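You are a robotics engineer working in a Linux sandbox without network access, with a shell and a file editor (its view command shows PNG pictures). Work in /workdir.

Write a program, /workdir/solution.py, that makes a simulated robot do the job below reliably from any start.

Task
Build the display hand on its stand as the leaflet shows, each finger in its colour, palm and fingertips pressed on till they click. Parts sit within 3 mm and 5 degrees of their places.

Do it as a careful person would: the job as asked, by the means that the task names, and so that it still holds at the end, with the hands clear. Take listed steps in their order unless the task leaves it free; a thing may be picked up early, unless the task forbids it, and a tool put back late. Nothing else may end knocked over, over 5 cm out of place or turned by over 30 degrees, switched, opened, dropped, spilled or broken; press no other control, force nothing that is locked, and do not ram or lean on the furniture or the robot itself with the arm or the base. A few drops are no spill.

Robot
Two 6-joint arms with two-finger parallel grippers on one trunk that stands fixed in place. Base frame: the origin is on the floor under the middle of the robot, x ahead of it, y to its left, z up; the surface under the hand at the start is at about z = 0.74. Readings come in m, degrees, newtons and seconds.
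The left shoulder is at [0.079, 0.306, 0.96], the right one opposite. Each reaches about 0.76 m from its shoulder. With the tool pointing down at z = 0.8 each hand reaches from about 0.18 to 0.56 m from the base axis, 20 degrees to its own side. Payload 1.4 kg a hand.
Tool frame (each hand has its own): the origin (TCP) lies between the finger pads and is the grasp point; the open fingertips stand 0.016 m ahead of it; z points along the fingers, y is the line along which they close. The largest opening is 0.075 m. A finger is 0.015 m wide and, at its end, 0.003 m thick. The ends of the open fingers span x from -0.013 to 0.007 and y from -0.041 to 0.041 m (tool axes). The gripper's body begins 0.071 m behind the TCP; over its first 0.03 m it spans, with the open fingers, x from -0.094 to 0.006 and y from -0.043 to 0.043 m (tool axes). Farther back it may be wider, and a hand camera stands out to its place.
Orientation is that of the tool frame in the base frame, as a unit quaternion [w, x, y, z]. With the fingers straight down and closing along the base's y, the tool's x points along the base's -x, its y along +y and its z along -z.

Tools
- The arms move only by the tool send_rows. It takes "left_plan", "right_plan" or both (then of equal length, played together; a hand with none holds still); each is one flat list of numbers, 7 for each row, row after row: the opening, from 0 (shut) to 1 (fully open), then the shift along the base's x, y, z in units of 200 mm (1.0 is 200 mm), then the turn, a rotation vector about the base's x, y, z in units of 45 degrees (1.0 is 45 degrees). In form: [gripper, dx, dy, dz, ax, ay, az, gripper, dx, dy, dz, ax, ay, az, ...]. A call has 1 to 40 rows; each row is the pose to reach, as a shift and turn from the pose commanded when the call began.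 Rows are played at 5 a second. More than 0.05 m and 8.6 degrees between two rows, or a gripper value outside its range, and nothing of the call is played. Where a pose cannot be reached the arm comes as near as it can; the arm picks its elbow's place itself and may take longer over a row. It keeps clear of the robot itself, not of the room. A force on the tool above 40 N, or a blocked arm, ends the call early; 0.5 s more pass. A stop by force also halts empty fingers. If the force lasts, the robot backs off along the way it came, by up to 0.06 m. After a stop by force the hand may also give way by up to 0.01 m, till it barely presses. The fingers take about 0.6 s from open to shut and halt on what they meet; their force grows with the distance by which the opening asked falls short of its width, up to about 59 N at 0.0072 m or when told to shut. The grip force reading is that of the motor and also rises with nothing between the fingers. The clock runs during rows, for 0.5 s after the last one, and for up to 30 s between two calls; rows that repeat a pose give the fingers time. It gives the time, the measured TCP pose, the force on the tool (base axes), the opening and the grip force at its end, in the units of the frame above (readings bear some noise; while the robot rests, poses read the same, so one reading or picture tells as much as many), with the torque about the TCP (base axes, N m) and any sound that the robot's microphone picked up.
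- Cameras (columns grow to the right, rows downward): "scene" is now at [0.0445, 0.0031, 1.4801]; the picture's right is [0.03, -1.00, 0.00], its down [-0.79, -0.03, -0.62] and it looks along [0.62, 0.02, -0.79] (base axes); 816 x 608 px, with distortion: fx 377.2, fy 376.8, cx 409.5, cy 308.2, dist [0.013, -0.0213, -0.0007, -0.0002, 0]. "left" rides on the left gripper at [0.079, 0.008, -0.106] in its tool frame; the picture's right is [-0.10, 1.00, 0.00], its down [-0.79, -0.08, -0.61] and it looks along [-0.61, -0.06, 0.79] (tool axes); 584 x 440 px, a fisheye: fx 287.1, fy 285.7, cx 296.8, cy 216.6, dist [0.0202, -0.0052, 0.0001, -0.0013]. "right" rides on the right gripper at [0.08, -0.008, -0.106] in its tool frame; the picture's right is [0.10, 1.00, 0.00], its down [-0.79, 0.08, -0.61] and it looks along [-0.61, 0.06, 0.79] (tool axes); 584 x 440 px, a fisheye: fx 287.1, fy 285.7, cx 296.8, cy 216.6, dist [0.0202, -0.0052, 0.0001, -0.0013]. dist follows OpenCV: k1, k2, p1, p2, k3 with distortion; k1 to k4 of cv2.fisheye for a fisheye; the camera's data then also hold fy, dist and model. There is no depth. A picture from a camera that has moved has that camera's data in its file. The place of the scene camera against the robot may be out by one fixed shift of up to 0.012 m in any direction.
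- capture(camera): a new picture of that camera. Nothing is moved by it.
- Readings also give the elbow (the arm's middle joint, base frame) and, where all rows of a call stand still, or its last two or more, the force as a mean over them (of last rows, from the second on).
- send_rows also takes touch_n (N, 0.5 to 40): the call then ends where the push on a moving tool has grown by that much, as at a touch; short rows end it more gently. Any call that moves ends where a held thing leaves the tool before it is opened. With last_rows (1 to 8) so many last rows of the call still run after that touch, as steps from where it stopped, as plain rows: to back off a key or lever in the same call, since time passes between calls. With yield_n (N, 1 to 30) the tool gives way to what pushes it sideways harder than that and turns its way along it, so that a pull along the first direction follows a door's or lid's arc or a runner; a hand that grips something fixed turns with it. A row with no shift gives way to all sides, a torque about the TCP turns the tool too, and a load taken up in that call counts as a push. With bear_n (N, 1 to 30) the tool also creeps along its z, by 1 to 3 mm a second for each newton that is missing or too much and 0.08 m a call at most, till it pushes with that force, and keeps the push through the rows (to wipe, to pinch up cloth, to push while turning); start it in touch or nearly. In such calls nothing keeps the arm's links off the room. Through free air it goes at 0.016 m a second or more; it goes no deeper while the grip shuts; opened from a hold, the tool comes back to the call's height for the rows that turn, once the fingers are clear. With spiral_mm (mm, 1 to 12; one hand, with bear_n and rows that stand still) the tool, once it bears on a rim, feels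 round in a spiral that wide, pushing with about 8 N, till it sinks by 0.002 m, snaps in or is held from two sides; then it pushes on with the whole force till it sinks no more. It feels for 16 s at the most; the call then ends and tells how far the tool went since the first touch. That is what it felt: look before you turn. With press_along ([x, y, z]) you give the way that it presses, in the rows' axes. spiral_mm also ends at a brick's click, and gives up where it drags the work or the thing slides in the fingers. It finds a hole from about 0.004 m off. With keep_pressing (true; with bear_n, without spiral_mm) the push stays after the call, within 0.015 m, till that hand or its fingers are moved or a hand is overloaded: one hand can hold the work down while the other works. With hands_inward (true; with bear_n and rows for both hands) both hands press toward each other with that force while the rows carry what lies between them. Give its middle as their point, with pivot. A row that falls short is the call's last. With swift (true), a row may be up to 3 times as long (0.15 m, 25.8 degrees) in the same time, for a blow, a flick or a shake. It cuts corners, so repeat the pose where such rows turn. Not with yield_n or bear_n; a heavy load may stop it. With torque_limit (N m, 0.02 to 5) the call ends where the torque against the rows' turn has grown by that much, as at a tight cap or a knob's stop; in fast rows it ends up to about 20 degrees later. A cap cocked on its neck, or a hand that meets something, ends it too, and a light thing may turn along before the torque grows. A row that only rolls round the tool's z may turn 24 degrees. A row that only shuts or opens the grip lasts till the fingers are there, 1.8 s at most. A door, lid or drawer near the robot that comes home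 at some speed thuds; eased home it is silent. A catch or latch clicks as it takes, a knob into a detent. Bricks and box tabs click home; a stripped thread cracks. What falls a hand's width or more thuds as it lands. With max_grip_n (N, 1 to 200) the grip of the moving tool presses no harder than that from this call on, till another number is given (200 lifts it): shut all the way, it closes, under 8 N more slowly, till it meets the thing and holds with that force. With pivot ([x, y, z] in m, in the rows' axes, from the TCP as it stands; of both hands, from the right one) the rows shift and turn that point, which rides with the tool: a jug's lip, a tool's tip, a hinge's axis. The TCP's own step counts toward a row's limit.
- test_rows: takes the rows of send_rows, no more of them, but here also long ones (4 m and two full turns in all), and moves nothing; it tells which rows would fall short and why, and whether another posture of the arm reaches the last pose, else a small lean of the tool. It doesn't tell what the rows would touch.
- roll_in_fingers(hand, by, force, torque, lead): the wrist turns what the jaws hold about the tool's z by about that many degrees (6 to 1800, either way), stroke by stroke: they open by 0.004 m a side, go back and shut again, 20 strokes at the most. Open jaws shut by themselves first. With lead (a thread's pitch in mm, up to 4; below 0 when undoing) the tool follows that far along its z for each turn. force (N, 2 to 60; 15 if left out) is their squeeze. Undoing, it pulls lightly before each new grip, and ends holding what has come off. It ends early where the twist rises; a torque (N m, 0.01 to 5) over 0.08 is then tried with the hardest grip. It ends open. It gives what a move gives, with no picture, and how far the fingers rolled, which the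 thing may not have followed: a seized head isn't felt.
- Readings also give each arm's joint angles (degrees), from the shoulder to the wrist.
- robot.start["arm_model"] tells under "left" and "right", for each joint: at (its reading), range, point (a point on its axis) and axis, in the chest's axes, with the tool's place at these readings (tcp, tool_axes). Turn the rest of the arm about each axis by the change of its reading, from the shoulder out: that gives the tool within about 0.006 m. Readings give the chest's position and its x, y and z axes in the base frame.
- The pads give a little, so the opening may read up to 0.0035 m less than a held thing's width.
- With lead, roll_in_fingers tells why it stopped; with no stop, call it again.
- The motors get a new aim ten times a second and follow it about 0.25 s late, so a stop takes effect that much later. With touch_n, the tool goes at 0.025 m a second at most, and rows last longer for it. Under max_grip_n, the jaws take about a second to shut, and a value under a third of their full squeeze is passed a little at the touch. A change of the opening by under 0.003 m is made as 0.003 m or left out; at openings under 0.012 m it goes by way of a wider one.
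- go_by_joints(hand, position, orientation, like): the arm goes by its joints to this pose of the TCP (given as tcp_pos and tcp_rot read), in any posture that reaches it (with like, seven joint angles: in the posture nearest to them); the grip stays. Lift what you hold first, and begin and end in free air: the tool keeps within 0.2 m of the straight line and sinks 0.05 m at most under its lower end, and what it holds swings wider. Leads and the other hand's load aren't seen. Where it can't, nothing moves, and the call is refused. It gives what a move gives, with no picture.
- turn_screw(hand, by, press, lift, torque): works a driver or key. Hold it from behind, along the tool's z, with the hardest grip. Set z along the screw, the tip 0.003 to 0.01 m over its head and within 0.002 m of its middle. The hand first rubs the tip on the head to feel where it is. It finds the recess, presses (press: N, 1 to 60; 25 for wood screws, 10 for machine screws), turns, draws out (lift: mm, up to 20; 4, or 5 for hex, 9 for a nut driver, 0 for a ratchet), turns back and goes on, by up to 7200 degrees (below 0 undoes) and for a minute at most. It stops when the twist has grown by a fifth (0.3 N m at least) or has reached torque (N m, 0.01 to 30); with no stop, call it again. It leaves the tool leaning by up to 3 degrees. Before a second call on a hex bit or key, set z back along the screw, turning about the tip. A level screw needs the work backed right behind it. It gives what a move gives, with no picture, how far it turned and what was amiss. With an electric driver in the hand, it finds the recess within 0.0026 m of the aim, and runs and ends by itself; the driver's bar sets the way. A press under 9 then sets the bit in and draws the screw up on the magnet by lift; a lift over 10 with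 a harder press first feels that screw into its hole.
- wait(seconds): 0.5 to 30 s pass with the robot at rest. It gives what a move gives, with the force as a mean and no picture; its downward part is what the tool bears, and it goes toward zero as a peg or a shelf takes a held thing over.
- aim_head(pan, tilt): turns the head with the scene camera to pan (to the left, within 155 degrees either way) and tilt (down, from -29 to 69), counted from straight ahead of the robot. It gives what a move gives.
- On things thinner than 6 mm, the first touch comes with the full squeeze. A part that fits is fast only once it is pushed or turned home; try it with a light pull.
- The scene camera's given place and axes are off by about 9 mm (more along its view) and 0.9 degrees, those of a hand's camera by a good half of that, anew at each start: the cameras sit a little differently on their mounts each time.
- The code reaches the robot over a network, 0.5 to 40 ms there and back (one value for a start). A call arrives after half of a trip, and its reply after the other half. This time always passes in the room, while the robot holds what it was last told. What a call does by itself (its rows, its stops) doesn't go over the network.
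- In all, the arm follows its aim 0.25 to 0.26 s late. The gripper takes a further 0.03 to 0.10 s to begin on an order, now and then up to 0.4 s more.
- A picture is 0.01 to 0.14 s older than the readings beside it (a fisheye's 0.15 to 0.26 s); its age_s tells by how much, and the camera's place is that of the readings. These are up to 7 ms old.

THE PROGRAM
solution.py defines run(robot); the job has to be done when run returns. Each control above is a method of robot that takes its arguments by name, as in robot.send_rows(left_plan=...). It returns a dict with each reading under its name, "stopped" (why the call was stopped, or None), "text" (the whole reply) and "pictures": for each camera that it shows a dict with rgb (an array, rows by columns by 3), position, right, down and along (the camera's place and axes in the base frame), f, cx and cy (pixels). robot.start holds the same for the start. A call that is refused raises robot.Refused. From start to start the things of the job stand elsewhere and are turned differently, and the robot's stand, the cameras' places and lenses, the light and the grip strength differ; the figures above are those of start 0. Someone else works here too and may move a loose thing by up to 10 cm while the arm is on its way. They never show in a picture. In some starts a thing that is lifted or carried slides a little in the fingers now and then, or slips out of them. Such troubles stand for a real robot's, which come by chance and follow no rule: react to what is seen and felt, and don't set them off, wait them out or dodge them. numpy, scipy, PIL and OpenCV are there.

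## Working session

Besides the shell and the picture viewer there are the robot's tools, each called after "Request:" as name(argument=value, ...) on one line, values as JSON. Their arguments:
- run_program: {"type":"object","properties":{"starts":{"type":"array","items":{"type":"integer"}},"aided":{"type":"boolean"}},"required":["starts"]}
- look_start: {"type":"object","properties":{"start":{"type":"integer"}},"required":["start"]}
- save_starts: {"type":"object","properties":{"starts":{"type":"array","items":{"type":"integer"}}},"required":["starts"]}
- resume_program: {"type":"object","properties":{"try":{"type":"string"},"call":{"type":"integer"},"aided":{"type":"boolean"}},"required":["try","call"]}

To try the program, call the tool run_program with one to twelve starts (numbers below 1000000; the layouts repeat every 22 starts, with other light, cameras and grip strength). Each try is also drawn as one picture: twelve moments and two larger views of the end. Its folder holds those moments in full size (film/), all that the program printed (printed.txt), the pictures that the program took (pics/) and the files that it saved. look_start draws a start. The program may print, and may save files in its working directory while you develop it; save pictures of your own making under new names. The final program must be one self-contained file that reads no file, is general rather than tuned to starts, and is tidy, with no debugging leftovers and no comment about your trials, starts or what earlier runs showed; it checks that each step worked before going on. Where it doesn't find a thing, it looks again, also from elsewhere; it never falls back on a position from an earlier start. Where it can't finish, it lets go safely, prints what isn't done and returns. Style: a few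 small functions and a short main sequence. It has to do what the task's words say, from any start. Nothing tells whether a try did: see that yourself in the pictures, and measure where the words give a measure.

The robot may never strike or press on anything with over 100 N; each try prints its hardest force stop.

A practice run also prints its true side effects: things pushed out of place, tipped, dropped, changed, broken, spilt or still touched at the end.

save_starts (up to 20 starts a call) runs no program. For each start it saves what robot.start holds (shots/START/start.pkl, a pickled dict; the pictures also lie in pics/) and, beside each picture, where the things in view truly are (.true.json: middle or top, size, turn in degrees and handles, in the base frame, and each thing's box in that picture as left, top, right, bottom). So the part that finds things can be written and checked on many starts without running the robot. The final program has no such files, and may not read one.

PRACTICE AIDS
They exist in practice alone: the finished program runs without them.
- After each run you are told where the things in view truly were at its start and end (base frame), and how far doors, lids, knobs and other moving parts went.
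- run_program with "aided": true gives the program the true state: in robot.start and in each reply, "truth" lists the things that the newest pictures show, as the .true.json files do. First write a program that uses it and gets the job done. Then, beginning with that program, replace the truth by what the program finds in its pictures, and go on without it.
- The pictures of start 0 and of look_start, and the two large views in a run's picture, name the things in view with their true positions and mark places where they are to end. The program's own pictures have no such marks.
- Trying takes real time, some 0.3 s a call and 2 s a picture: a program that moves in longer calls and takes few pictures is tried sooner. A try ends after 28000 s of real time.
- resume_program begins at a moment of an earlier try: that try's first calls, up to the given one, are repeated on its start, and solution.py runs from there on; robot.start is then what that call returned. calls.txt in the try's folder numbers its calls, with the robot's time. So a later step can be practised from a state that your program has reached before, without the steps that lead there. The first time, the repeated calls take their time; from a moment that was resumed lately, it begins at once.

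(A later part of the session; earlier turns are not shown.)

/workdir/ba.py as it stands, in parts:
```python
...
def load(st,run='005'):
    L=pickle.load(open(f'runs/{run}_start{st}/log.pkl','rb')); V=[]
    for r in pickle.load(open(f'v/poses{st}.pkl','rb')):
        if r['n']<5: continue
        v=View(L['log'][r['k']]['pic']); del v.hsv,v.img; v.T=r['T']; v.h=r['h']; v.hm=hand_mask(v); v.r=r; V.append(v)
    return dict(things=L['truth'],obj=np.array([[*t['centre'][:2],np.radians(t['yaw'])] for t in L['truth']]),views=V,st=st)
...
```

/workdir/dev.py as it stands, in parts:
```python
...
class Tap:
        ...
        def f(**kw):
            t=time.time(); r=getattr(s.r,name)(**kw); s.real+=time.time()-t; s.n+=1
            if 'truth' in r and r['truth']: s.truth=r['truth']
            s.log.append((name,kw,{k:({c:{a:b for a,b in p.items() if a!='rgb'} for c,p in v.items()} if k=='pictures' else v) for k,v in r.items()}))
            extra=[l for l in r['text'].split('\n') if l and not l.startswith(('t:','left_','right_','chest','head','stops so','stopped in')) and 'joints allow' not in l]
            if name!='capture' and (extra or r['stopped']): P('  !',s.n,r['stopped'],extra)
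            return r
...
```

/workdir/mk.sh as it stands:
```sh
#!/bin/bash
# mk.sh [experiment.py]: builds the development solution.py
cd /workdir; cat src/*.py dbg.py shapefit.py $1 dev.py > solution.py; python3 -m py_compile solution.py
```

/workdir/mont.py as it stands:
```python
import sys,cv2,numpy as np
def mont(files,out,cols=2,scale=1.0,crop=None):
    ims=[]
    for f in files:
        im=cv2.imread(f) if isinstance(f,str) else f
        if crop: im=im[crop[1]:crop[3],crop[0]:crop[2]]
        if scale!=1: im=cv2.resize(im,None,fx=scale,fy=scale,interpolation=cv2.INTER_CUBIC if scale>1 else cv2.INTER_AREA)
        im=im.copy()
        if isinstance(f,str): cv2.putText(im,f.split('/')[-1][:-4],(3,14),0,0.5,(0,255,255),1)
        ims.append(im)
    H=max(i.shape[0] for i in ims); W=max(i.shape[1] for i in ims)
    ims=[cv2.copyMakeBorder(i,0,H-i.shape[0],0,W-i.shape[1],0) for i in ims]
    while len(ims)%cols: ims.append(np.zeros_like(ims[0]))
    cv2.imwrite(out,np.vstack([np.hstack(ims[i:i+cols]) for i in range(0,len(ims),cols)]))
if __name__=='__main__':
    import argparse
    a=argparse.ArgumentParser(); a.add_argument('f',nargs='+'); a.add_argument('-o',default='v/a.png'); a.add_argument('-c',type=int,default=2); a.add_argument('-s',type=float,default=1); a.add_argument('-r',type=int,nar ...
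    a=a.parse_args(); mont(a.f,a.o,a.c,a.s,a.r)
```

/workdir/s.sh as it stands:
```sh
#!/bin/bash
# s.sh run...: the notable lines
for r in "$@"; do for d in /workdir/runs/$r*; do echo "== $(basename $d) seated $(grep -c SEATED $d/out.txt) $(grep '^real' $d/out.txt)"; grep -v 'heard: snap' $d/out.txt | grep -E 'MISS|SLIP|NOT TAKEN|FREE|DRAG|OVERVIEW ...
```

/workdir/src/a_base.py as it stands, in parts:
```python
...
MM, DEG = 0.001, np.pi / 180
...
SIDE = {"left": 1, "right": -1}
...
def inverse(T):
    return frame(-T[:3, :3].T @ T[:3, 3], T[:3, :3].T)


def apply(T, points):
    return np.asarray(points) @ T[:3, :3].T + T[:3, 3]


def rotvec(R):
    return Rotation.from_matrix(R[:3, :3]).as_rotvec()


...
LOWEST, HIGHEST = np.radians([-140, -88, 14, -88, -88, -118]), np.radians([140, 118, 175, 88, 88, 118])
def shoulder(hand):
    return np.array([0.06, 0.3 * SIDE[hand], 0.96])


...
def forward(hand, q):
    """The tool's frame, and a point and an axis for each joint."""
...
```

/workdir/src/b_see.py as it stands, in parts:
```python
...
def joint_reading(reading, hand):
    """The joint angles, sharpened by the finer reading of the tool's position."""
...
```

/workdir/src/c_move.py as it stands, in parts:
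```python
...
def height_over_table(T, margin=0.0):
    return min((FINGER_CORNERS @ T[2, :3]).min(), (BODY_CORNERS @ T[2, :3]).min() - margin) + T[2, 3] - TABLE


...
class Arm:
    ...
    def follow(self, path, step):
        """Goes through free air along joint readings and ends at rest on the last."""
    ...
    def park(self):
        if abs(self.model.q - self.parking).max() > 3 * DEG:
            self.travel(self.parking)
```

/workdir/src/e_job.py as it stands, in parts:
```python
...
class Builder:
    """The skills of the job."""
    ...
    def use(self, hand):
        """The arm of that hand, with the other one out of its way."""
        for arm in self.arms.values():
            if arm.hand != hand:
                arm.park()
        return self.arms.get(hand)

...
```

```bash
cd /workdir && N=25 W=190 ./s.sh 021_start3 021_start5 021_start7 021_start14; cat dbg.py | head -60; cat off.py
```

```text
== 021_start3 seated 15 real 1123 in calls 740 calls 826 looks 227
 MISS (0, 0) [-2.3 14.69 19.52] [0.7, 2.2, 1.2]
 OVERVIEW []
 OVERVIEW []
 ! 298 None ["right hand out of reach, approached as far as the arm can: row 4 (row 4: the arm would meet the robot's body; short by 0.019 m and 3.0 degrees)"]
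 MISS (0, 0) [-0.75 -1.36 2.15] [-0.7, -1.5, 9.6]
 ! 302 None ["right hand out of reach, approached as far as the arm can: row 2 (row 2: the arm would meet the robot's body; short by 0.01 m and 2.0 degrees)"]
 MISS (0, 0) [-0.11 -0.92 1.72] [-2.1, -4.0, 11.3]
 ! 305 None ["right hand out of reach, approached as far as the arm can: row 1 (row 1: the arm would meet the robot's body; short by 0.01 m and 1.0 degrees)"]
 ! 311 stopped in row 3 (right hand): the arm was blocked; the commanded pose is now the measured one ["right hand out of reach, approached as far as the arm can: row 2 (row 2: the arm would
 MISS (0, 1.2) [-0.05 0.28 9.15] [-1.1, -0.1, 1.3]
 ! 327 stopped in row 5 (right hand): the arm was blocked; the commanded pose is now the measured one ["right hand out of reach, approached as far as the arm can: row 4 (row 4: the arm would
 MISS (0, -1.2) [-0.16 -0.14 6.78] [0.4, 0.6, -0.2]
 ! 334 None ["right hand out of reach, approached as far as the arm can: row 4 (row 4: the arm would meet the robot's body; short by 0.004 m and 1.0 degrees)"]
 MISS (1.2, 0) [-1.05 -0.84 1.19] [0.7, -0.1, 10.6]
 ! 338 stopped in row 3 (right hand): the arm was blocked; the commanded pose is now the measured one ["right hand out of reach, approached as far as the arm can: row 2 (row 2: the arm would
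 MISS (-1.2, 0) [0.25 0.04 8.5] [0.8, 0.1, 1.9]
 ! 345 stopped in row 6 (right hand): the arm was blocked; the commanded pose is now the measured one ["right hand out of reach, approached as far as the arm can: row 5 (row 5: the arm would
 MISS (0, 0) [0.28 -0.69 7.1] [-1.3, 0.6, 0.6]
 NOW fingertip 1 [0.34 -0.21 0.75] [0.82 0.57 0.] 
 ! 372 stopped in row 6 (right hand): the arm was blocked; the commanded pose is now the measured one ["right hand out of reach, approached as far as the arm can: row 5 (row 5: the arm would
 MISS (0, 0) [-0.01 -1.93 5.55] [-0.9, 0.5, 1.0]
 ! 377 stopped in row 5 (right hand): the arm was blocked; the commanded pose is now the measured one ["right hand out of reach, approached as far as the arm can: row 4 (row 4: the arm would
 MISS (0, 0) [-1.33 -0.03 5.1] [0.1, 0.2, 2.2]
 ! 384 stopped in row 6 (right hand): the arm was blocked; the commanded pose is now the measured one ["right hand out of reach, approached as far as the arm can: row 5 (row 5: the arm would
 MISS (0, 1.2) [-0.71 -1.22 5.83] [-1.6, 0.5, 0.4]
Stopped: the fingertip doesn't go on. Not fitted: fingertip, fingertip.
== 021_start5 seated 11 real 628 in calls 399 calls 504 looks 162
 OVERVIEW []
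 ! 197 None ["left hand out of reach, approached as far as the arm can: row 1 (row 1: the arm would meet the robot's body; short by 0.009 m and 0.0 degrees)"]
 ! 199 None ["left hand out of reach, approached as far as the arm can: row 1 (row 1: the arm would meet the robot's body; short by 0.021 m and 1.0 degrees)"]
 ! 200 None ["left hand out of reach, approached as far as the arm can: row 1 (row 1: the arm would meet the robot's body; short by 0.021 m and 1.0 degrees)"]
 ! 201 None ["left hand out of reach, approached as far as the arm can: row 1 (row 1: the arm would meet the robot's body; short by 0.02 m and 1.0 degrees)"]
 ! 202 None ["left hand out of reach, approached as far as the arm can: row 1 (row 1: the arm would meet the robot's body; short by 0.021 m and 1.0 degrees)"]
 NOT TAKEN width 0.0
 NOW long purple segment [0.31 0.15 0.75] [0. 0. 1.] lost
 OVERVIEW ['long purple segment']
 ! 208 None ["left hand out of reach, approached as far as the arm can: row 15 (row 15: the arm would meet the robot's body; short by 0.028 m and 4.0 degrees)"]
 ! 210 None ["left hand out of reach, approached as far as the arm can: row 1 (row 1: the arm would meet the robot's body; short by 0.012 m and 1.0 degrees)"]
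 ! 212 None ["left hand out of reach, approached as far as the arm can: row 1 (row 1: the arm would meet the robot's body; short by 0.025 m and 4.0 degrees)"]
 ! 213 None ["left hand out of reach, approached as far as the arm can: row 1 (row 1: the arm would meet the robot's body; short by 0.026 m and 4.0 degrees)"]
 ! 214 None ["left hand out of reach, approached as far as the arm can: row 1 (row 1: the arm would meet the robot's body; short by 0.024 m and 4.0 degrees)"]
 ! 215 None ["left hand out of reach, approached as far as the arm can: row 1 (row 1: the arm would meet the robot's body; short by 0.025 m and 4.0 degrees)"]
 NOT TAKEN width 0.0
 NOW long purple segment [0.31 0.15 0.75] [0. 0. 1.] lost
 OVERVIEW ['long purple segment']
 OVERVIEW []
 OVERVIEW ['short purple segment']
 NOW short purple segment [0.68 0.08 0.75] [0.98 0.18 0.] 
MOVE short purple segment l140/60 stop[0.34 -0.08]lying cost 1.2 4.9 h 0 from [0.68 0.08] call 341
 NOT TAKEN width 0.0175
 NOW short purple segment [0.68 0.08 0.75] [0.98 0.18 0.] lost
 OVERVIEW ['short purple segment']
Stopped: the short purple segment doesn't go on. Not fitted: short purple segment, fingertip, fingertip, fingertip, fingertip, fingertip.
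== 021_start7 seated 14 real 576 in calls 414 calls 534 looks 154
 NOT TAKEN width 0.0525
 NOW long orange segment [0.52 0.22 0.76] [0. 0. 1.] 
 NOT TAKEN width 0.0525
 NOW long orange segment [0.57 0.19 0.76] [0. 0. 1.] 
 MISS (0, 0) [2.14 0.6 56.62] [1.2, 1.3, 3.1]
 ! 321 None ["right hand out of reach, approached as far as the arm can: row 6 (row 6: the arm would meet the robot's body; short by 0.013 m and 5.0 degrees)"]
 ! 323 None ["right hand out of reach, approached as far as the arm can: row 1 (row 1: the arm would meet the robot's body; short by 0.012 m and 3.0 degrees)"]
 ! 325 None ["right hand out of reach, approached as far as the arm can: row 1 (row 1: the arm would meet the robot's body; short by 0.029 m and 6.0 degrees)"]
 ! 326 None ["right hand out of reach, approached as far as the arm can: row 1 (row 1: the arm would meet the robot's body; short by 0.028 m and 6.0 degrees)"]
 ! 327 None ["right hand out of reach, approached as far as the arm can: row 1 (row 1: the arm would meet the robot's body; short by 0.03 m and 6.0 degrees)"]
 ! 328 None ["right hand out of reach, approached as far as the arm can: row 1 (row 1: the arm would meet the robot's body; short by 0.029 m and 6.0 degrees)"]
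 NOT TAKEN width 0.0
 NOW fingertip 5 [0.21 -0.1 0.75] [-0.88 0.48 0.] lost
 OVERVIEW ['fingertip 5']
 ! 336 None ["right hand out of reach, approached as far as the arm can: row 7 (row 7: the arm would meet the robot's body; short by 0.017 m and 6.0 degrees)"]
 ! 338 None ["right hand out of reach, approached as far as the arm can: row 1 (row 1: the arm would meet the robot's body; short by 0.013 m and 3.0 degrees)"]
 ! 340 None ["right hand out of reach, approached as far as the arm can: row 1 (row 1: the arm would meet the robot's body; short by 0.021 m and 4.0 degrees)"]
 ! 341 None ["right hand out of reach, approached as far as the arm can: row 1 (row 1: the arm would meet the robot's body; short by 0.021 m and 4.0 degrees)"]
 ! 342 None ["right hand out of reach, approached as far as the arm can: row 1 (row 1: the arm would meet the robot's body; short by 0.021 m and 4.0 degrees)"]
 ! 343 None ["right hand out of reach, approached as far as the arm can: row 1 (row 1: the arm would meet the robot's body; short by 0.021 m and 4.0 degrees)"]
 NOT TAKEN width 0.0
 NOW fingertip 5 [0.21 -0.1 0.75] [-0.86 0.5 0.] lost
 OVERVIEW ['fingertip 5']
 ! 351 None ["right hand out of reach, approached as far as the arm can: row 5 (row 5: the arm would meet the robot's body; short by 0.014 m and 5.0 degrees)"]
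 ! 353 None ["right hand out of reach, approached as far as the arm can: row 1 (row 1: the arm would meet the robot's body; short by 0.012 m and 4.0 degrees)"]
Stopped: the fingertip doesn't go on. Not fitted: fingertip, fingertip, fingertip.
== 021_start14 seated 16 real 503 in calls 379 calls 459 looks 134
MOVE long purple segment r50 stop[0.46 -0.12]up cost 0.3 0.2 h 0 from [0.68 -0.01] call 20
 NOW long purple segment [0.45 -0.12 0.75] [0. 0. 1.] 
FREE wrist ring [0.69 -0.08 0.75] call 61
MOVE palm l80 stop[0.46 0.46]up cost 1.0 0.9 h 0 from [0.66 -0.2] call 61
 NOW palm [0.46 0.46 0.77] [0. 0. 1.] 
 OVERVIEW []
 OVERVIEW ['wrist ring']
 MISS (0, 0) [1.89 0.47 66.84] [-2.2, 0.7, 2.7]
MOVE fingertip 3 l-90 stop[0.44 0.29]lying cost 0.3 4.1 h 0 from [0.41 0.12] call 408
 NOW fingertip 3 [0.44 0.3 0.75] [-0. 1. 0.] 
 OVERVIEW []
MOVE fingertip 2 l140/150 stop[0.37 -0.11]lying cost 1.3 5.1 h 0 from [0.7 0.07] call 446
 NOT TAKEN width 0.0
 NOW fingertip 2 [0.7 0.07 0.75] [-0.39 0.92 0.] lost
 OVERVIEW ['fingertip 2']
FREE fingertip 2 [0.73 0.05 0.75] call 459
END ['fingertip 2']
Stopped: the fingertip 2 can't be reached. Not fitted: fingertip.
import pickle,time,sys
np.set_printoptions(precision=2,suppress=True,linewidth=200)
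def draw(s,scale=1.5):
    im=cv2.resize(np.clip(s.picture.rgb[...,::-1]*255,0,255).astype(np.uint8),None,fx=scale,fy=scale,interpolation=cv2.INTER_CUBIC)
    so=s.solids_in_view()
    for t in s.things:
        if not t.known: continue
        X,uv,n,sh=s.contour(t,s.relative(t)[0],so)
        c=(0,0,255) if t.lost else (0,255,255) if t in s.fits else (255,0,255)
        for u in uv: cv2.circle(im,tuple(map(int,np.round((u+.5)*scale-.5))),0,c,-1)
        if len(uv): cv2.putText(im,'%.2f'%s.fits.get(t,0),(int(uv[:,0].max()*scale)+2,int(uv[:,1].mean()*scale)),0,.35,c,1)
    return im
HCOL={.034:'long orange segment',.031:'long red segment',.018:'short red segment',.036:'long yellow segment',.022:'short yellow segment',.032:'long green segment',.019:'short green segment',.025:'long purple segment',.015:'short purple segment'}
def true_map(truth,w):
    out={}
    for t in truth:
        n=t['name']; c=np.array(t['centre'])
        if 'segment' in n: n=HCOL.get(t['size'][2])
        if n=='hand stand': n='stand'
        if n=='fingertip':
            c2=[x for x in w.things.values() if x.colour=='blue' and x.known]
            n=min(c2,key=lambda x:np.linalg.norm(x.middle()-c)).name if c2 else None
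        if n in w.things: out[n]=t
    return out
def centre(t):
    P=np.vstack([s.corners for s in t.solids]); return apply(t.pose(),(P.min(0)+P.max(0))/2)
def compare(truth,w):
    m={n:t for n,t in true_map(truth,w).items() if w.things[n].known}
    A=np.array([centre(w.things[n]) for n in m]); B=np.array([t['centre'] for t in m.values()])
    ok=np.linalg.norm(A-B-np.median(A-B,0),axis=1)<.025
    a,b=A[ok,:2]-A[ok,:2].mean(0),B[ok,:2]-B[ok,:2].mean(0); th=np.arctan2((a[:,0]*b[:,1]-a[:,1]*b[:,0]).sum(),(a*b).sum())
    G=frame(np.r_[B[ok,:2].mean(0),0],turn(z=th))@frame(np.r_[-A[ok,:2].mean(0),0]); e=(apply(G,A)-B)/MM; out={}
    for (n,t),x in zip(m.items(),e):
        T=G@w.things[n].pose(); y=None
        if n in('stand','palm'): y=wrap(heading(T[:3,0])-t['yaw']*DEG,np.pi if n=='stand' else 2*np.pi)/DEG
        if 'tip' in n: y=wrap(heading(T[:3,2])-t['yaw']*DEG)/DEG if abs(T[2,2])<.5 else 999
        out[n]=(x,y)
    return out,G
def zoom(s,t,scale=4,T=None,pad=14):
    X,uv,n,sh=s.contour(t,s.relative(t)[0] if T is None else T,s.solids_in_view()); o=s.picture.edges(t.colour,uv,n,2)
    a=np.maximum(uv.min(0)-pad,0).astype(int); b=(uv.max(0)+pad).astype(int)
    im=cv2.resize(np.clip(s.picture.rgb[a[1]:b[1],a[0]:b[0],::-1]**.7*255,0,255).astype(np.uint8),None,fx=scale,fy=scale,interpolation=cv2.INTER_CUBIC)
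    P=lambda u:tuple(map(int,np.round((u-a+.5)*scale-.5)))
    for u,m,e in zip(uv,n,o):
        if np.isnan(e): cv2.circle(im,P(u),1,(0,0,255),-1)
        else: cv2.line(im,P(u),P(u+m*e*5),(0,255,0)); cv2.circle(im,P(u),0,(255,255,255),-1)
    return im
def snap(w):
    pn=lambda p:None if p is None else p.name if isinstance(p,Thing) else p.hand
    node=lambda n:{k:(pn(v) if k=='parent' else v) for k,v in vars(n).items() if k not in('belief','solids','skin','failures')}
    return dict(x=w.belief.x.copy(),P=w.belief.P.copy(),things={k:node(t) for k,t in w.things.items()},cams={k:node(t) for k,t in w.cameras.items()},arms={h:{k:v for k,v in vars(a).items() if k!='belief'} for h,a in w.arms.items()},
        rest={k:(v if k!='reading' else {a:b for a,b in v.items() if a!='pictures'}) for k,v in vars(w).items() if k not in('robot','belief','things','cameras','arms')})
def restore(w,s):
    w.belief.x,w.belief.P=s['x'].copy(),s['P'].copy(); vars(w).update(s['rest'])
    for h in w.arms: vars(w.arms[h]).update(s['arms'][h])
    for D,S in((w.things,s['things']),(w.cameras,s['cams'])):
        for k,n in D.items(): vars(n).update(S[k]); n.parent=w.things.get(n.parent) or w.arms.get(n.parent)
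import glob
for f in sorted(glob.glob('/workdir/src/*.py')): exec(compile(open(f).read(),f,'exec'))
exec(open('/workdir/dbg.py').read())
from mont import mont
class Fake:
    Refused=Exception
    def __init__(s,st): s.start=pickle.load(open(f'/workdir/shots/{st}/start.pkl','rb'))
import json,os
class Run:
    """A finished run: at(n) gives the world before look n and its Sight."""
    def __init__(s,name):
        s.dir=glob.glob(f'/workdir/runs/{name}*')[0]; s.log=pickle.load(open(s.dir+'/log.pkl','rb')); s.start=s.log[0][2]; s.b=Builder(s); s.w=s.b.world
    def shot(s,call,cam):
        if not call: return s.start['pictures'][cam]
        d=dict(s.log[call][2]['pictures'][cam]); k=sum(e[0]=='capture' for e in s.log[:call]); d['rgb']=cv2.imread(sorted(glob.glob(f'{s.dir}/pics/*.png'),key=lambda f:int(os.path.basename(f).split('_')[0]))[3+k])[...,::-1]; return d
    def at(s,n):
        sn,call,cam=pickle.load(open(f'{s.dir}/snap/{n:03d}.pkl','rb')); restore(s.w,sn); s.call=call; s.cam=cam
        for a in s.b.arms.values(): a.aim=a.model.q
        return s.w.sight(cam,s.shot(call,cam))
    def looks(s): return range(1,len(os.listdir(s.dir+'/snap'))+1)
def P(*a): print(*a)
```

```bash
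cd /workdir && cat > t26.py <<'E'
from off import *
for run in ('021_start3','021_start5','021_start7'):
    log=pickle.load(open(f'runs/{run}/log.pkl','rb')); k=0
    for i,(n,kw,r) in enumerate(log):
        if 'meet the robot' in r['text']:
            hand='left' if 'left hand out' in r['text'] else 'right'
            q=joint_reading(r,hand); T,pts,_=forward(hand,q); other='left' if hand=='right' else 'right'
            k+=1
            if k%5==1: print(run,i,hand,'q',q/DEG,'tcp',T[:3,3],'z',T[:3,2],'x',T[:3,0],'\n    elbow',pts[2],'w1',pts[3],'w2',pts[4],'cam',apply(T,[.08,0,-.106]),'other',r[other+'_tcp_pos'])
E
OMP_NUM_THREADS=1 python3 t26.py | head -50; cat t25.py
```

```text
021_start3 298 right q [ 70.62  55.5   95.01 -56.5   50.8   -0.7 ] tcp [0.38 0.21 0.87] z [ 0.94  0.34 -0.04] x [-0.02 -0.08 -1.  ] 
    elbow [ 0.14 -0.08  1.11] w1 [0.2  0.09 0.93] w2 [0.22 0.16 0.92] cam [0.28 0.17 0.79] other [0.1336, 0.5769, 1.0207]
021_start3 334 right q [ 70.67  54.8   94.23 -52.21  50.57  -1.29] tcp [0.38 0.21 0.87] z [ 0.94  0.34 -0.08] x [-0.03 -0.13 -0.99] 
    elbow [ 0.14 -0.08  1.11] w1 [0.2  0.09 0.93] w2 [0.22 0.16 0.92] cam [0.27 0.16 0.8 ] other [0.1338, 0.5767, 1.0206]
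021_start3 384 right q [ 70.47  54.43  94.78 -53.7   50.18  -0.89] tcp [0.38 0.21 0.87] z [ 0.94  0.34 -0.06] x [-0.03 -0.11 -0.99] 
    elbow [ 0.14 -0.08  1.11] w1 [0.2  0.09 0.93] w2 [0.22 0.16 0.93] cam [0.28 0.17 0.8 ] other [0.1337, 0.5768, 1.0203]
021_start3 452 left q [-69.4   20.9  117.38  47.59 -19.5   48.7 ] tcp [0.24 0.08 0.85] z [ 0.28  0.21 -0.94] x [0.44 0.84 0.32] 
    elbow [0.1  0.19 1.21] w1 [ 0.17 -0.    1.06] w2 [0.17 0.01 0.99] cam [0.24 0.12 0.97] other [0.1355, -0.5765, 1.0152]
021_start3 459 left q [-69.4   21.02 117.38  47.57 -19.6   48.6 ] tcp [0.24 0.08 0.85] z [ 0.28  0.21 -0.94] x [0.44 0.84 0.32] 
    elbow [0.1  0.19 1.21] w1 [ 0.17 -0.    1.06] w2 [0.17 0.01 0.99] cam [0.24 0.12 0.97] other [0.1354, -0.5764, 1.0153]
021_start3 473 left q [-65.72  16.92 123.25  41.32 -12.68  53.19] tcp [0.23 0.09 0.84] z [ 0.19  0.11 -0.98] x [0.47 0.86 0.19] 
    elbow [0.1  0.21 1.21] w1 [0.18 0.03 1.06] w2 [0.18 0.03 0.99] cam [0.25 0.14 0.95] other [0.1352, -0.5763, 1.0155]
021_start3 511 left q [-60.49  13.69 128.48  35.99  -5.    59.5 ] tcp [0.24 0.09 0.82] z [ 0.09  0.02 -1.  ] x [0.5  0.87 0.06] 
    elbow [0.1  0.23 1.22] w1 [0.2  0.06 1.06] w2 [0.2  0.05 0.99] cam [0.27 0.16 0.93] other [0.1358, -0.5759, 1.0167]
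021_start3 546 left q [-69.72  21.   117.4   47.6  -19.89  47.3 ] tcp [0.24 0.08 0.85] z [ 0.29  0.21 -0.94] x [0.42 0.85 0.32] 
    elbow [0.1  0.19 1.21] w1 [ 0.17 -0.    1.06] w2 [0.17 0.01 0.99] cam [0.24 0.12 0.97] other [0.1352, -0.5754, 1.0164]
021_start3 559 left q [-65.51  14.28 126.69  41.3  -12.6   53.5 ] tcp [0.23 0.1  0.84] z [ 0.18  0.13 -0.98] x [0.47 0.86 0.2 ] 
    elbow [0.1  0.22 1.22] w1 [0.18 0.04 1.06] w2 [0.18 0.04 0.99] cam [0.25 0.16 0.96] other [0.1351, -0.5753, 1.0164]
021_start3 572 left q [-60.68  12.17 130.47  35.9   -5.12  59.3 ] tcp [0.23 0.1  0.82] z [ 0.09  0.02 -1.  ] x [0.5  0.87 0.06] 
    elbow [0.1  0.23 1.22] w1 [0.19 0.06 1.06] w2 [0.19 0.06 0.99] cam [0.26 0.17 0.93] other [0.1347, -0.5754, 1.0165]
021_start3 579 left q [-60.68  12.2  130.43  35.92  -5.11  59.3 ] tcp [0.23 0.1  0.82] z [ 0.09  0.02 -1.  ] x [0.5  0.87 0.06] 
    elbow [0.1  0.23 1.22] w1 [0.19 0.06 1.06] w2 [0.19 0.06 0.99] cam [0.26 0.17 0.93] other [0.1347, -0.5754, 1.0166]
021_start3 593 left q [-68.95  18.42 121.21  48.   -19.03  47.41] tcp [0.23 0.1  0.85] z [ 0.26  0.23 -0.94] x [0.42 0.85 0.33] 
    elbow [0.1  0.2  1.21] w1 [0.17 0.01 1.06] w2 [0.17 0.02 0.99] cam [0.23 0.14 0.97] other [0.1346, -0.5753, 1.0166]
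021_start3 607 left q [-65.53  14.44 126.42  41.29 -12.77  53.2 ] tcp [0.23 0.1  0.84] z [ 0.19  0.12 -0.97] x [0.47 0.86 0.2 ] 
    elbow [0.1  0.22 1.22] w1 [0.18 0.04 1.06] w2 [0.18 0.04 0.99] cam [0.25 0.16 0.96] other [0.1345, -0.5752, 1.0166]
021_start3 621 left q [-60.86  11.62 130.73  35.81  -5.22  59.3 ] tcp [0.23 0.1  0.82] z [ 0.1   0.02 -1.  ] x [0.5  0.86 0.06] 
    elbow [0.1  0.24 1.22] w1 [0.19 0.06 1.06] w2 [0.19 0.06 0.99] cam [0.26 0.17 0.94] other [0.1344, -0.5751, 1.0166]
021_start3 634 left q [-69.32  18.19 121.4   47.9  -19.19  47.  ] tcp [0.23 0.1  0.85] z [ 0.26  0.23 -0.94] x [0.42 0.85 0.33] 
    elbow [0.1  0.2  1.21] w1 [0.17 0.01 1.06] w2 [0.16 0.02 0.99] cam [0.23 0.14 0.97] other [0.1344, -0.5751, 1.0166]
021_start5 197 left q [-43.33   5.44 141.82  14.4  -24.98 -59.7 ] tcp [0.29 0.13 0.81] z [ 0.5   0.11 -0.86] x [-0.8  -0.32 -0.5 ] 
    elbow [0.09 0.27 1.22] w1 [0.23 0.14 1.05] w2 [0.24 0.13 0.98] cam [0.17 0.09 0.86] other [0.1325, -0.5768, 1.0199]
021_start5 208 left q [-43.8    9.53 136.81  23.69 -35.59 -75.4 ] tcp [0.3  0.15 0.82] z [ 0.5   0.32 -0.8 ] x [-0.65 -0.46 -0.6 ] 
    elbow [0.11 0.26 1.22] w1 [0.24 0.13 1.05] w2 [0.25 0.12 0.98] cam [0.2  0.08 0.85] other [0.1323, -0.5766, 1.0197]
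021_start5 215 left q [-44.1    9.79 137.18  23.09 -35.6  -75.9 ] tcp [0.3  0.15 0.82] z [ 0.51  0.32 -0.8 ] x [-0.65 -0.47 -0.6 ] 
    elbow [0.11 0.25 1.22] w1 [0.24 0.13 1.05] w2 [0.25 0.12 0.97] cam [0.2  0.08 0.85] other [0.1322, -0.5766, 1.0197]
021_start7 321 right q [ 53.8   10.77 133.63  37.18   7.08 -69.7 ] tcp [ 0.25 -0.14  0.82] z [ 0.08 -0.09 -0.99] x [ 0.55 -0.83  0.13] 
    elbow [ 0.1  -0.24  1.22] w1 [ 0.21 -0.09  1.06] w2 [ 0.21 -0.09  0.98] cam [ 0.29 -0.2   0.94] other [0.1343, 0.5757, 1.0197]
021_start7 328 right q [ 53.88  10.82 133.64  37.24   7.11 -69.91] tcp [ 0.25 -0.14  0.82] z [ 0.08 -0.1  -0.99] x [ 0.55 -0.82  0.13] 
    elbow [ 0.1  -0.24  1.22] w1 [ 0.21 -0.09  1.05] w2 [ 0.21 -0.09  0.98] cam [ 0.29 -0.2   0.94] other [0.1344, 0.5758, 1.0199]
021_start7 342 right q [ 54.68  10.58 133.58  37.59  -1.58 -75.6 ] tcp [ 0.23 -0.12  0.82] z [-0.04 -0.01 -1.  ] x [ 0.65 -0.76 -0.02] 
    elbow [ 0.1  -0.24  1.22] w1 [ 0.21 -0.09  1.06] w2 [ 0.21 -0.09  0.98] cam [ 0.29 -0.18  0.92] other [0.1345, 0.5761, 1.0206]
021_start7 356 right q [ 58.37  17.24 128.03  41.5   15.3  -58.7 ] tcp [ 0.25 -0.14  0.82] z [ 0.17 -0.24 -0.96] x [ 0.45 -0.85  0.29] 
    elbow [ 0.11 -0.22  1.21] w1 [ 0.21 -0.06  1.04] w2 [ 0.21 -0.06  0.97] cam [ 0.27 -0.18  0.95] other [0.1344, 0.5762, 1.0213]
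021_start7 370 right q [ 60.6   22.45 125.41  43.97  21.98 -52.2 ] tcp [ 0.26 -0.14  0.82] z [ 0.23 -0.35 -0.91] x [ 0.37 -0.83  0.42] 
    elbow [ 0.12 -0.19  1.2 ] w1 [ 0.21 -0.04  1.03] w2 [ 0.2  -0.05  0.96] cam [ 0.26 -0.17  0.95] other [0.1344, 0.5762, 1.0217]
021_start7 411 left q [-73.11  29.85 100.26  29.59 -12.2  -35.  ] tcp [ 0.19 -0.11  0.84] z [ 0.3  -0.26 -0.92] x [-0.75  0.53 -0.4 ] 
    elbow [0.1  0.16 1.19] w1 [ 0.17 -0.06  1.08] w2 [ 0.18 -0.09  1.01] cam [ 0.1  -0.04  0.9 ] other [0.1365, -0.577, 1.021]
021_start7 441 left q [-73.31  30.63  99.19  28.58 -11.69 -32.2 ] tcp [ 0.2  -0.11  0.84] z [ 0.3  -0.29 -0.91] x [-0.71  0.57 -0.41] 
    elbow [0.1  0.15 1.19] w1 [ 0.17 -0.07  1.08] w2 [ 0.18 -0.09  1.01] cam [ 0.11 -0.04  0.9 ] other [0.1361, -0.5771, 1.0213]
exec(open('off.py').read())
o=pickle.load(open('/workdir/runs/020_start0/self.pkl','rb')); h='left'
F=[];Y=[]
for q,t in o:
    y=0 if 'every row' in t else 1 if "robot's body" in t and 'no clear' in t else 2 if "robot's body" in t else 3
    T,Pn,A=forward(h,q); S=shoulder(h)
    pts=np.vstack([apply(T,np.vstack([BODY_CORNERS,FINGER_CORNERS]))])
    def col(p): return np.linalg.norm(p-np.c_[np.tile(S[:2],(len(p),1)),np.clip(p[:,2],.8,.96)],axis=1).min()
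    def seg(p,a,b): d=b-a; s=np.clip((p-a)@d/(d@d),0,1); return np.linalg.norm(p-a-s[:,None]*d,axis=1).min()
    F.append((q[2]/DEG,q[3]/DEG,col(pts)*1000,col(Pn[3:5])*1000,seg(pts,Pn[1],Pn[2])*1000,seg(Pn[4:5],Pn[1],Pn[2])*1000,seg(pts[:-40],Pn[2],Pn[3])*1000,q[4]/DEG,q[5]/DEG)); Y.append(y)
F=np.array(F);Y=np.array(Y)
for k,n in enumerate('j3 j4 tool-col wrist-col tool-upper wrist-upper tool-fore'.split()):
    print(n,[np.percentile(F[Y==y,k],[0,5,50,95,100]).round() for y in(0,1,2)])
for j3 in(145,150,155,160):
  for d in(60,70,80,90,100):
    bad=(F[:,0]>j3)|(F[:,2]<d)|(F[:,4]<d); print(j3,d,[(int(bad[Y==y].sum()),int((Y==y).sum())) for y in(0,1,2)],end=' | ')
  print()
m=(Y==1)&(F[:,0]<155); print(F[m].round())
```

```bash
cd /workdir && ls runs/021_start3 runs/021_start3/film | head -40; ls runs/*.png | tail -5
```

```text
runs/021_start3:
calls.txt
film
film.png
log.pkl
out.txt
pics
printed.txt
see
snap
solution.py

runs/021_start3/film:
00_0s.png
01_45s.png
02_111s.png
03_144s.png
04_228s.png
05_338s.png
06_518s.png
07_618s.png
08_744s.png
09_880s.png
10_1112s.png
11_1309s.pngls: cannot access 'runs/*.png': No such file or directory
```

View /workdir/runs/021_start3/film/06_518s.png

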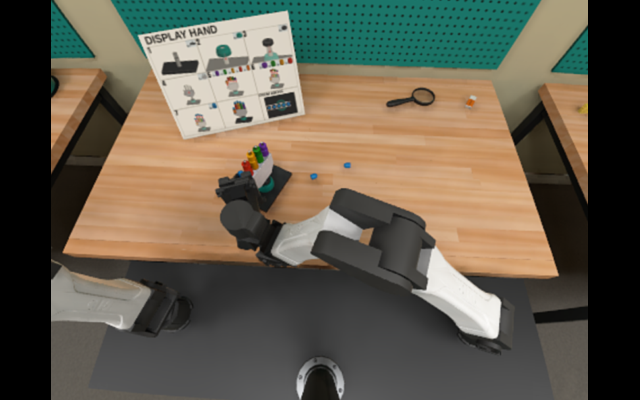

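```bash
cd /workdir && grep -n -A28 'def EXPERIMENT' runs/020_start0/solution.py | head -50; cat > t27.py <<'E'
from off import *
import collections,re
o=pickle.load(open('/workdir/runs/020_start0/self.pkl','rb')); print(len(o))
c=collections.Counter(re.sub(r'[-\d.]+','#',t) for q,t in o)
for t,n in c.most_common(12): print(n,t[:420])
E
OMP_NUM_THREADS=1 python3 t27.py
```

```text
1586:def EXPERIMENT(robot):
1587-    h='right'; r=robot.start; qa=joint_reading(r,h); aim=qa+np.radians([.16,.66,-.07,.2,.23,.04]); t=r['t']
1588-    def go(qs):
1589-        nonlocal aim,t
1590-        S=forward(h,aim)[0]; rows=[]
1591-        for q in qs: E=forward(h,q)[0]; rows+=[0,*(E-S)[:3,3]/.2,*rotvec(E@inverse(S))/(45*DEG)]
1592-        r=robot.r.send_rows(right_plan=[float(x) for x in rows]); qq=joint_reading(r,h); aim=qq if r['stopped'] else q
1593-        P('dt %.2f'%(r['t']-t),len(qs),'gap',(q-qq)/DEG,'dp',(forward(h,qq)[0]-T)[:3,3]/MM,r[h+'_wrist_force'],r[h+'_ft_torque'][1],r['stopped'],'SNAP' if 'heard' in r['text'] else '')
1594-        t=r['t']; return r
1595-    T,Pn,A=forward(h,qa); lev=np.cross(A,apply(T,GRIP_POINT)-Pn)[:,2]
1596-    give=-(ArmModel.FLEX+1/np.array([80,80,80,11,11,11]))*lev
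1597-    for F in (10,12,14,16,18,20,22):
1598-        fs=np.r_[np.arange(4,F+.1,2),F,np.arange(F-3,1,-3),1]; P(F)
1599-        r=go([qa+f*give for f in fs])
1600-        if 'heard' in r['text']: break
1601-    h='left'; S=tool_reading(r,h); rng=np.random.default_rng(0); out=[]
1602-    while len(out)<500:
1603-        q=np.radians([rng.uniform(-70,70),rng.uniform(-45,30),rng.uniform(125,172),rng.uniform(-85,85),rng.uniform(-85,85),rng.uniform(-115,115)])
1604-        E=forward(h,q)[0]
1605-        if not(.75<E[2,3]<1.0 and E[0,3]>.17 and E[2,2]<.3): continue
1606-        t=robot.r.test_rows(left_plan=[float(x) for x in [1,*(E-S)[:3,3]/.2,*rotvec(E@inverse(S))/(45*DEG)]])['text']; out.append((q,t))
1607-    pickle.dump(out,open('self.pkl','wb'))
1608-
1609-# ---- development harness
1610-import pickle,time,sys,traceback,os
1611-def P(*a):
1612-    with open('out.txt','a') as f: print(*a,file=f)
1613-class Tap:
1614-    def __init__(s,robot): s.r=robot; s.start=robot.start; s.Refused=robot.Refused; s.log=[('start',None,robot.start)]; s.n=0; s.truth=robot.start.get('truth'); s.real=0
500
315 every row is in reach
60 left hand would fall short: row # (row #: the arm would meet the robot's body; short by # m and # degrees; another posture of the arm reaches the last pose)
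55 left hand would fall short: row # (row #: the arm would meet the robot's body; short by # m and # degrees; no clear posture reaches the last pose from here; it does with the tool turned by [#, #, #] degrees about the base axes)
45 left hand would fall short: row # (row #: joint # at its end (# is at the shoulder); short by # m and # degrees; another posture of the arm reaches the last pose)
14 left hand would fall short: row # (row #: the arm would meet the robot's body; short by # m and # degrees; no clear posture reaches the last pose from here)
6 left hand would fall short: row # (row #: joint # at its end (# is at the shoulder); short by # m and # degrees; no clear posture reaches the last pose from here; it does with the tool turned by [#, #, #] degrees about the base axes)
2 left hand would fall short: row # (row #: joint # at its end (# is at the shoulder); short by # m and # degrees; no clear posture reaches the last pose from here)
2 left hand would fall short: row # (row #: joint #, # at its end (# is at the shoulder); short by # m and # degrees; another posture of the arm reaches the last pose)
1 left hand would fall short: row # (row #: the arm can't take that pose from this posture; short by # m and # degrees; another posture of the arm reaches the last pose)
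```

```bash
cd /workdir && cat > e30.py <<'E'
def EXPERIMENT(robot):
    import re
    b=Builder(robot); b.use(None); rng=np.random.default_rng(int(1000*robot.start['left_tcp_pos'][0])); out=[]
    for h,N in (('left',500),('right',200)):
        a=b.arms[h]; a.follow([np.radians([30*SIDE[h],10,90,70,0,0])],.045); q0=a.aim; S=forward(h,q0)[0]
        def test(qs):
            rows=[]
            for q in qs: E=forward(h,q)[0]; rows+=[0.5,*(E-S)[:3,3]/.2,*rotvec(E@inverse(S))/(45*DEG)]
            try: t=robot.r.test_rows(**{h+'_plan':[float(x) for x in rows]})['text']
            except robot.Refused as e: return None,'refused '+str(e)
            m=re.search(r'\(row (\d+)',t); return (int(m.group(1))-1 if m else None),t
        n=0
        while n<N:
            q=rng.uniform(LOWEST+3*DEG,HIGHEST-3*DEG); E=forward(h,q)[0]
            if not(.75<E[2,3]<1.02 and .15<E[0,3]<.5 and E[2,2]<.3 and height_over_table(E)>0 and abs(E[2,1])<.5): continue
            n+=1; qs=np.linspace(q0,q,41)[1:]; k,t=test(qs); hit=None
            if k is not None and 'body' in t and k>1:
                q2=np.vstack([np.linspace(q0,qs[k-2],25)[1:],np.linspace(qs[k-2],qs[k],17)[1:]]); k2,t2=test(q2)
                hit=q2[k2] if k2 is not None else qs[k]
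            out.append((h,q0,q,k,hit,t))
        a.park()
    pickle.dump(out,open('self.pkl','wb'))
E
./mk.sh e30.py
```

```text
(no output)
```

Request:
run_program(starts=[0,1], aided=true)

```text
start 0: the program ran to its end; ended at 29 s after 865 calls; force stops 0; side effects: none; picture: runs/022_start0/film.png
truly, at the start (base frame, m): hand stand middle [0.476, -0.042, 0.777], turned -95.0 degrees; cuff middle [0.325, 0.005, 0.752], turned -53.0 degrees; wrist ring middle [0.423, -0.303, 0.747], turned 41.0 degrees; long finger segment middle [0.346, -0.074, 0.757], turned 131.0 degrees; long finger segment middle [0.562, -0.266, 0.755], turned -97.0 degrees; short finger segment middle [0.488, -0.18, 0.749], turned 12.0 degrees; long finger segment middle [0.416, -0.158, 0.758], turned -103.0 degrees; short finger segment middle [0.46, 0.37, 0.751], turned -42.0 degrees; long finger segment middle [0.369, 0.114, 0.756], turned -92.0 degrees; short finger segment middle [0.421, -0.418, 0.749], turned 13.0 degrees; long finger segment middle [0.366, -0.266, 0.752], turned -19.0 degrees; short finger segment middle [0.427, 0.234, 0.747], turned -82.0 degrees; palm middle [0.629, -0.149, 0.809], turned -69.0 degrees; fingertip middle [0.36, 0.375, 0.749], turned -177.0 degrees; fingertip middle [0.506, 0.138, 0.749], turned -61.0 degrees; fingertip middle [0.442, 0.131, 0.749], turned 160.0 degrees
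truly, at the end (base frame, m): hand stand middle [0.476, -0.042, 0.777], turned -95.0 degrees; cuff middle [0.325, 0.005, 0.752], turned -53.0 degrees; wrist ring middle [0.423, -0.303, 0.747], turned 41.0 degrees; long finger segment middle [0.346, -0.074, 0.757], turned 131.0 degrees; long finger segment middle [0.562, -0.266, 0.755], turned -97.0 degrees; short finger segment middle [0.488, -0.18, 0.749], turned 12.0 degrees; long finger segment middle [0.416, -0.158, 0.758], turned -103.0 degrees; short finger segment middle [0.46, 0.37, 0.751], turned -42.0 degrees; long finger segment middle [0.369, 0.114, 0.756], turned -92.0 degrees; short finger segment middle [0.421, -0.418, 0.749], turned 13.0 degrees; long finger segment middle [0.366, -0.266, 0.752], turned -19.0 degrees; short finger segment middle [0.427, 0.234, 0.747], turned -82.0 degrees; palm middle [0.629, -0.149, 0.809], turned -69.0 degrees; fingertip middle [0.36, 0.375, 0.749], turned -177.0 degrees; fingertip middle [0.506, 0.138, 0.749], turned -61.0 degrees; fingertip middle [0.442, 0.131, 0.749], turned 160.0 degrees

start 1: the program ran to its end; ended at 42 s after 855 calls; force stops 0; side effects: none; picture: runs/022_start1/film.png
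truly, at the start (base frame, m): hand stand middle [0.488, 0.061, 0.777], turned -105.0 degrees; cuff middle [0.258, 0.207, 0.752], turned 49.0 degrees; wrist ring middle [0.284, -0.314, 0.747], turned -3.0 degrees; long finger segment middle [0.329, 0.384, 0.757], turned 54.0 degrees; long finger segment middle [0.375, -0.109, 0.755], turned 160.0 degrees; short finger segment middle [0.612, 0.034, 0.749], turned 83.0 degrees; long finger segment middle [0.391, 0.046, 0.758], turned -75.0 degrees; short finger segment middle [0.517, 0.346, 0.751], turned -158.0 degrees; long finger segment middle [0.489, 0.475, 0.756], turned -113.0 degrees; short finger segment middle [0.544, -0.333, 0.749], turned -98.0 degrees; long finger segment middle [0.369, 0.185, 0.752], turned 158.0 degrees; short finger segment middle [0.483, 0.209, 0.747], turned 66.0 degrees; palm middle [0.463, -0.131, 0.809], turned -76.0 degrees; fingertip middle [0.265, 0.32, 0.749], turned -75.0 degrees; fingertip middle [0.519, -0.214, 0.749], turned -126.0 degrees; fingertip middle [0.367, 0.342, 0.749], turned 94.0 degrees
truly, at the end (base frame, m): hand stand middle [0.488, 0.061, 0.777], turned -105.0 degrees; cuff middle [0.258, 0.207, 0.752], turned 49.0 degrees; wrist ring middle [0.284, -0.314, 0.747], turned -3.0 degrees; long finger segment middle [0.329, 0.384, 0.757], turned 54.0 degrees; long finger segment middle [0.375, -0.109, 0.755], turned 160.0 degrees; short finger segment middle [0.612, 0.034, 0.749], turned 83.0 degrees; long finger segment middle [0.391, 0.046, 0.758], turned -75.0 degrees; short finger segment middle [0.517, 0.346, 0.751], turned -158.0 degrees; long finger segment middle [0.489, 0.475, 0.756], turned -113.0 degrees; short finger segment middle [0.544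, -0.333, 0.749], turned -98.0 degrees; long finger segment middle [0.369, 0.185, 0.752], turned 158.0 degrees; short finger segment middle [0.483, 0.209, 0.747], turned 66.0 degrees; palm middle [0.463, -0.131, 0.809], turned -76.0 degrees; fingertip middle [0.265, 0.32, 0.749], turned -75.0 degrees; fingertip middle [0.519, -0.214, 0.749], turned -126.0 degrees; fingertip middle [0.367, 0.342, 0.749], turned 94.0 degrees
```

```bash
cd /workdir && cat runs/022_start0/out.txt | tail -3; cat > t28.py <<'E'
from off import *
import collections,re
o=pickle.load(open('runs/022_start0/self.pkl','rb'))+pickle.load(open('runs/022_start1/self.pkl','rb'))
c=collections.Counter(re.sub(r'[-\d.]+','#',t[-1])[:90] for t in o)
for t,n in c.most_common(12): print(n,t)
def mir(h,q): return q*np.array([-1,1,1,1,-1,-1]) if h=='right' else q
H=np.array([mir(h,hit) for h,q0,q,k,hit,t in o if hit is not None]); Fr=np.array([mir(h,q) for h,q0,q,k,hit,t in o if 'every row' in t])
print(len(H),len(Fr)); pickle.dump((H,Fr),open('body.pkl','wb'))
import matplotlib; matplotlib.use('Agg'); import matplotlib.pyplot as plt
E
OMP_NUM_THREADS=1 python3 t28.py
```

```text
END ['cuff', 'wrist ring', 'palm', 'long orange segment', 'long red segment', 'short red segment', 'long yellow segment', 'short yellow segment', 'long green segment', 'short green segment', 'long purple segment', 'short purple segment', 'fingertip 1', 'fingertip 2', 'fingertip 3', 'fingertip 4', 'fingertip 5']
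real 111 in calls 4 calls 6 looks 0
1051 every row is in reach
25 left hand would fall short: row #, #, #, #, #, #, #, #, #, #, #, #, #, #, #, #, #, #, #, #
22 left hand would fall short: row # (row #: the arm would meet the robot's body; short by # 
20 left hand would fall short: row #, #, #, #, #, # (row #: the arm would meet the robot's bo
20 left hand would fall short: row #, #, #, # (row #: the arm would meet the robot's body; sh
18 left hand would fall short: row #, #, #, #, #, #, # (row #: the arm would meet the robot's
17 left hand would fall short: row #, #, # (row #: the arm would meet the robot's body; short
14 left hand would fall short: row #, #, #, #, #, #, #, #, #, # (row #: the arm would meet th
14 left hand would fall short: row #, # (row #: the arm would meet the robot's body; short by
12 left hand would fall short: row #, #, #, #, # (row #: the arm would meet the robot's body;
12 right hand would fall short: row #, #, # (row #: the arm would meet the robot's body; shor
11 left hand would fall short: row #, #, #, #, #, #, #, #, #, #, #, #, #, # (row #: the arm w
308 1051Traceback (most recent call last):
  File "/workdir/t28.py", line 9, in <module>
    import matplotlib; matplotlib.use('Agg'); import matplotlib.pyplot as plt
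    ^^^^^^^^^^^^^^^^^
ModuleNotFoundError: No module named 'matplotlib'
```

```bash
cd /workdir && cat > t29.py <<'E'
from off import *
o=pickle.load(open('runs/022_start0/self.pkl','rb'))+pickle.load(open('runs/022_start1/self.pkl','rb'))
def mir(h,q): return q*np.array([-1,1,1,1,-1,-1]) if h=='right' else q
H=np.array([mir(h,hit) for h,q0,q,k,hit,t in o if hit is not None])
Fr=[]
for h,q0,q,k,hit,t in o:
    qs=np.linspace(q0,q,41)[1:]
    if 'every row' in t: Fr+=[mir(h,x) for x in qs[[-1,-4,-8]]]
    elif k and k>3 and hit is not None: Fr+=[mir(h,x) for x in qs[[k-2,k-3]]]
Fr=np.array(Fr); pickle.dump((H,Fr),open('body.pkl','wb'))
def seg(p,a,b): d=b-a; s=np.clip((p-a)@d/(d@d),0,1); return np.linalg.norm(p-a-s[:,None]*d,axis=1).min()
def feats(q):
    T,Pn,A=forward('left',q); S=shoulder('left'); L=np.linspace(0,1,8)[:,None]
    parts={'upper':Pn[1]+L*(Pn[2]-Pn[1]),'fore':Pn[2]+L*(Pn[3]-Pn[2]),'wrist':Pn[3]+L*(Pn[4]-Pn[3]),'motor':apply(T,[(-.044,0,-.166),(-.044,0,-.1)]),'bar':apply(T,[(-.044,y,-.085) for y in(-.04,0,.04)]),'cam':apply(T,[(.079,0,-.106)]),'tip':apply(T,[(0,0,0),(-.02,0,-.03)])}
    obs={'post':(np.array([0,0,0.]),np.array([0,0,1.5])),'ped':(S*(1,1,0),S),'up':(Pn[1],Pn[2]),'fo':(Pn[2],Pn[3])}
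    return {(a,b):seg(p,*obs[b]) for a,p in parts.items() for b in obs if not(b=='up' and a in('upper','fore')) and not(b=='fo' and a in('upper','fore','wrist','motor')) and not(b=='ped' and a=='upper')}
FH=[feats(q) for q in H]; FF=[feats(q) for q in Fr]
left=np.ones(len(H),bool)
for k in FH[0]:
    h=np.array([f[k] for f in FH])*1000; f=np.array([f[k] for f in FF])*1000
    print(k,'free',np.percentile(f,[0,.2,1,5]).round(),'hit',np.percentile(h,[0,5,10,25,50]).round())
E
OMP_NUM_THREADS=1 python3 t29.py
```

```text
('upper', 'post') free [ 90. 113. 147. 199.] hit [105. 160. 183. 244. 290.]
('fore', 'post') free [ 59. 105. 139. 183.] hit [102. 145. 163. 220. 280.]
('fore', 'ped') free [103. 115. 135. 167.] hit [122. 154. 162. 191. 218.]
('wrist', 'post') free [ 60. 140. 174. 237.] hit [118. 176. 199. 253. 327.]
('wrist', 'ped') free [ 90. 106. 124. 161.] hit [ 86. 129. 151. 175. 208.]
('wrist', 'up') free [ 72.  90. 105. 138.] hit [ 71. 111. 133. 154. 184.]
('motor', 'post') free [ 60. 140. 179. 244.] hit [118. 180. 209. 253. 330.]
('motor', 'ped') free [ 91. 105. 128. 162.] hit [ 86. 122. 134. 165. 197.]
('motor', 'up') free [ 72.  89. 111. 144.] hit [ 71. 105. 119. 150. 186.]
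('bar', 'post') free [ 80. 141. 191. 249.] hit [138. 201. 216. 260. 326.]
('bar', 'ped') free [ 70.  80.  98. 137.] hit [ 65.  89. 106. 142. 183.]
('bar', 'up') free [ 62.  69.  83. 123.] hit [ 66.  74.  90. 136. 183.]
('bar', 'fo') free [ 96.  99. 106. 117.] hit [105. 124. 131. 139. 147.]
('cam', 'post') free [102. 133. 183. 242.] hit [ 95. 193. 233. 286. 340.]
('cam', 'ped') free [ 65.  74.  88. 121.] hit [ 60.  76.  86. 124. 159.]
('cam', 'up') free [51. 58. 72. 97.] hit [ 48.  63.  69. 100. 137.]
('cam', 'fo') free [ 71.  78.  88. 111.] hit [ 75. 114. 129. 146. 168.]
('tip', 'post') free [141. 188. 220. 276.] hit [185. 231. 259. 306. 359.]
('tip', 'ped') free [ 98. 112. 129. 154.] hit [ 92. 123. 130. 147. 181.]
('tip', 'up') free [ 84.  99. 115. 146.] hit [ 82. 110. 120. 155. 198.]
('tip', 'fo') free [152. 155. 163. 175.] hit [158. 179. 186. 198. 205.]
```

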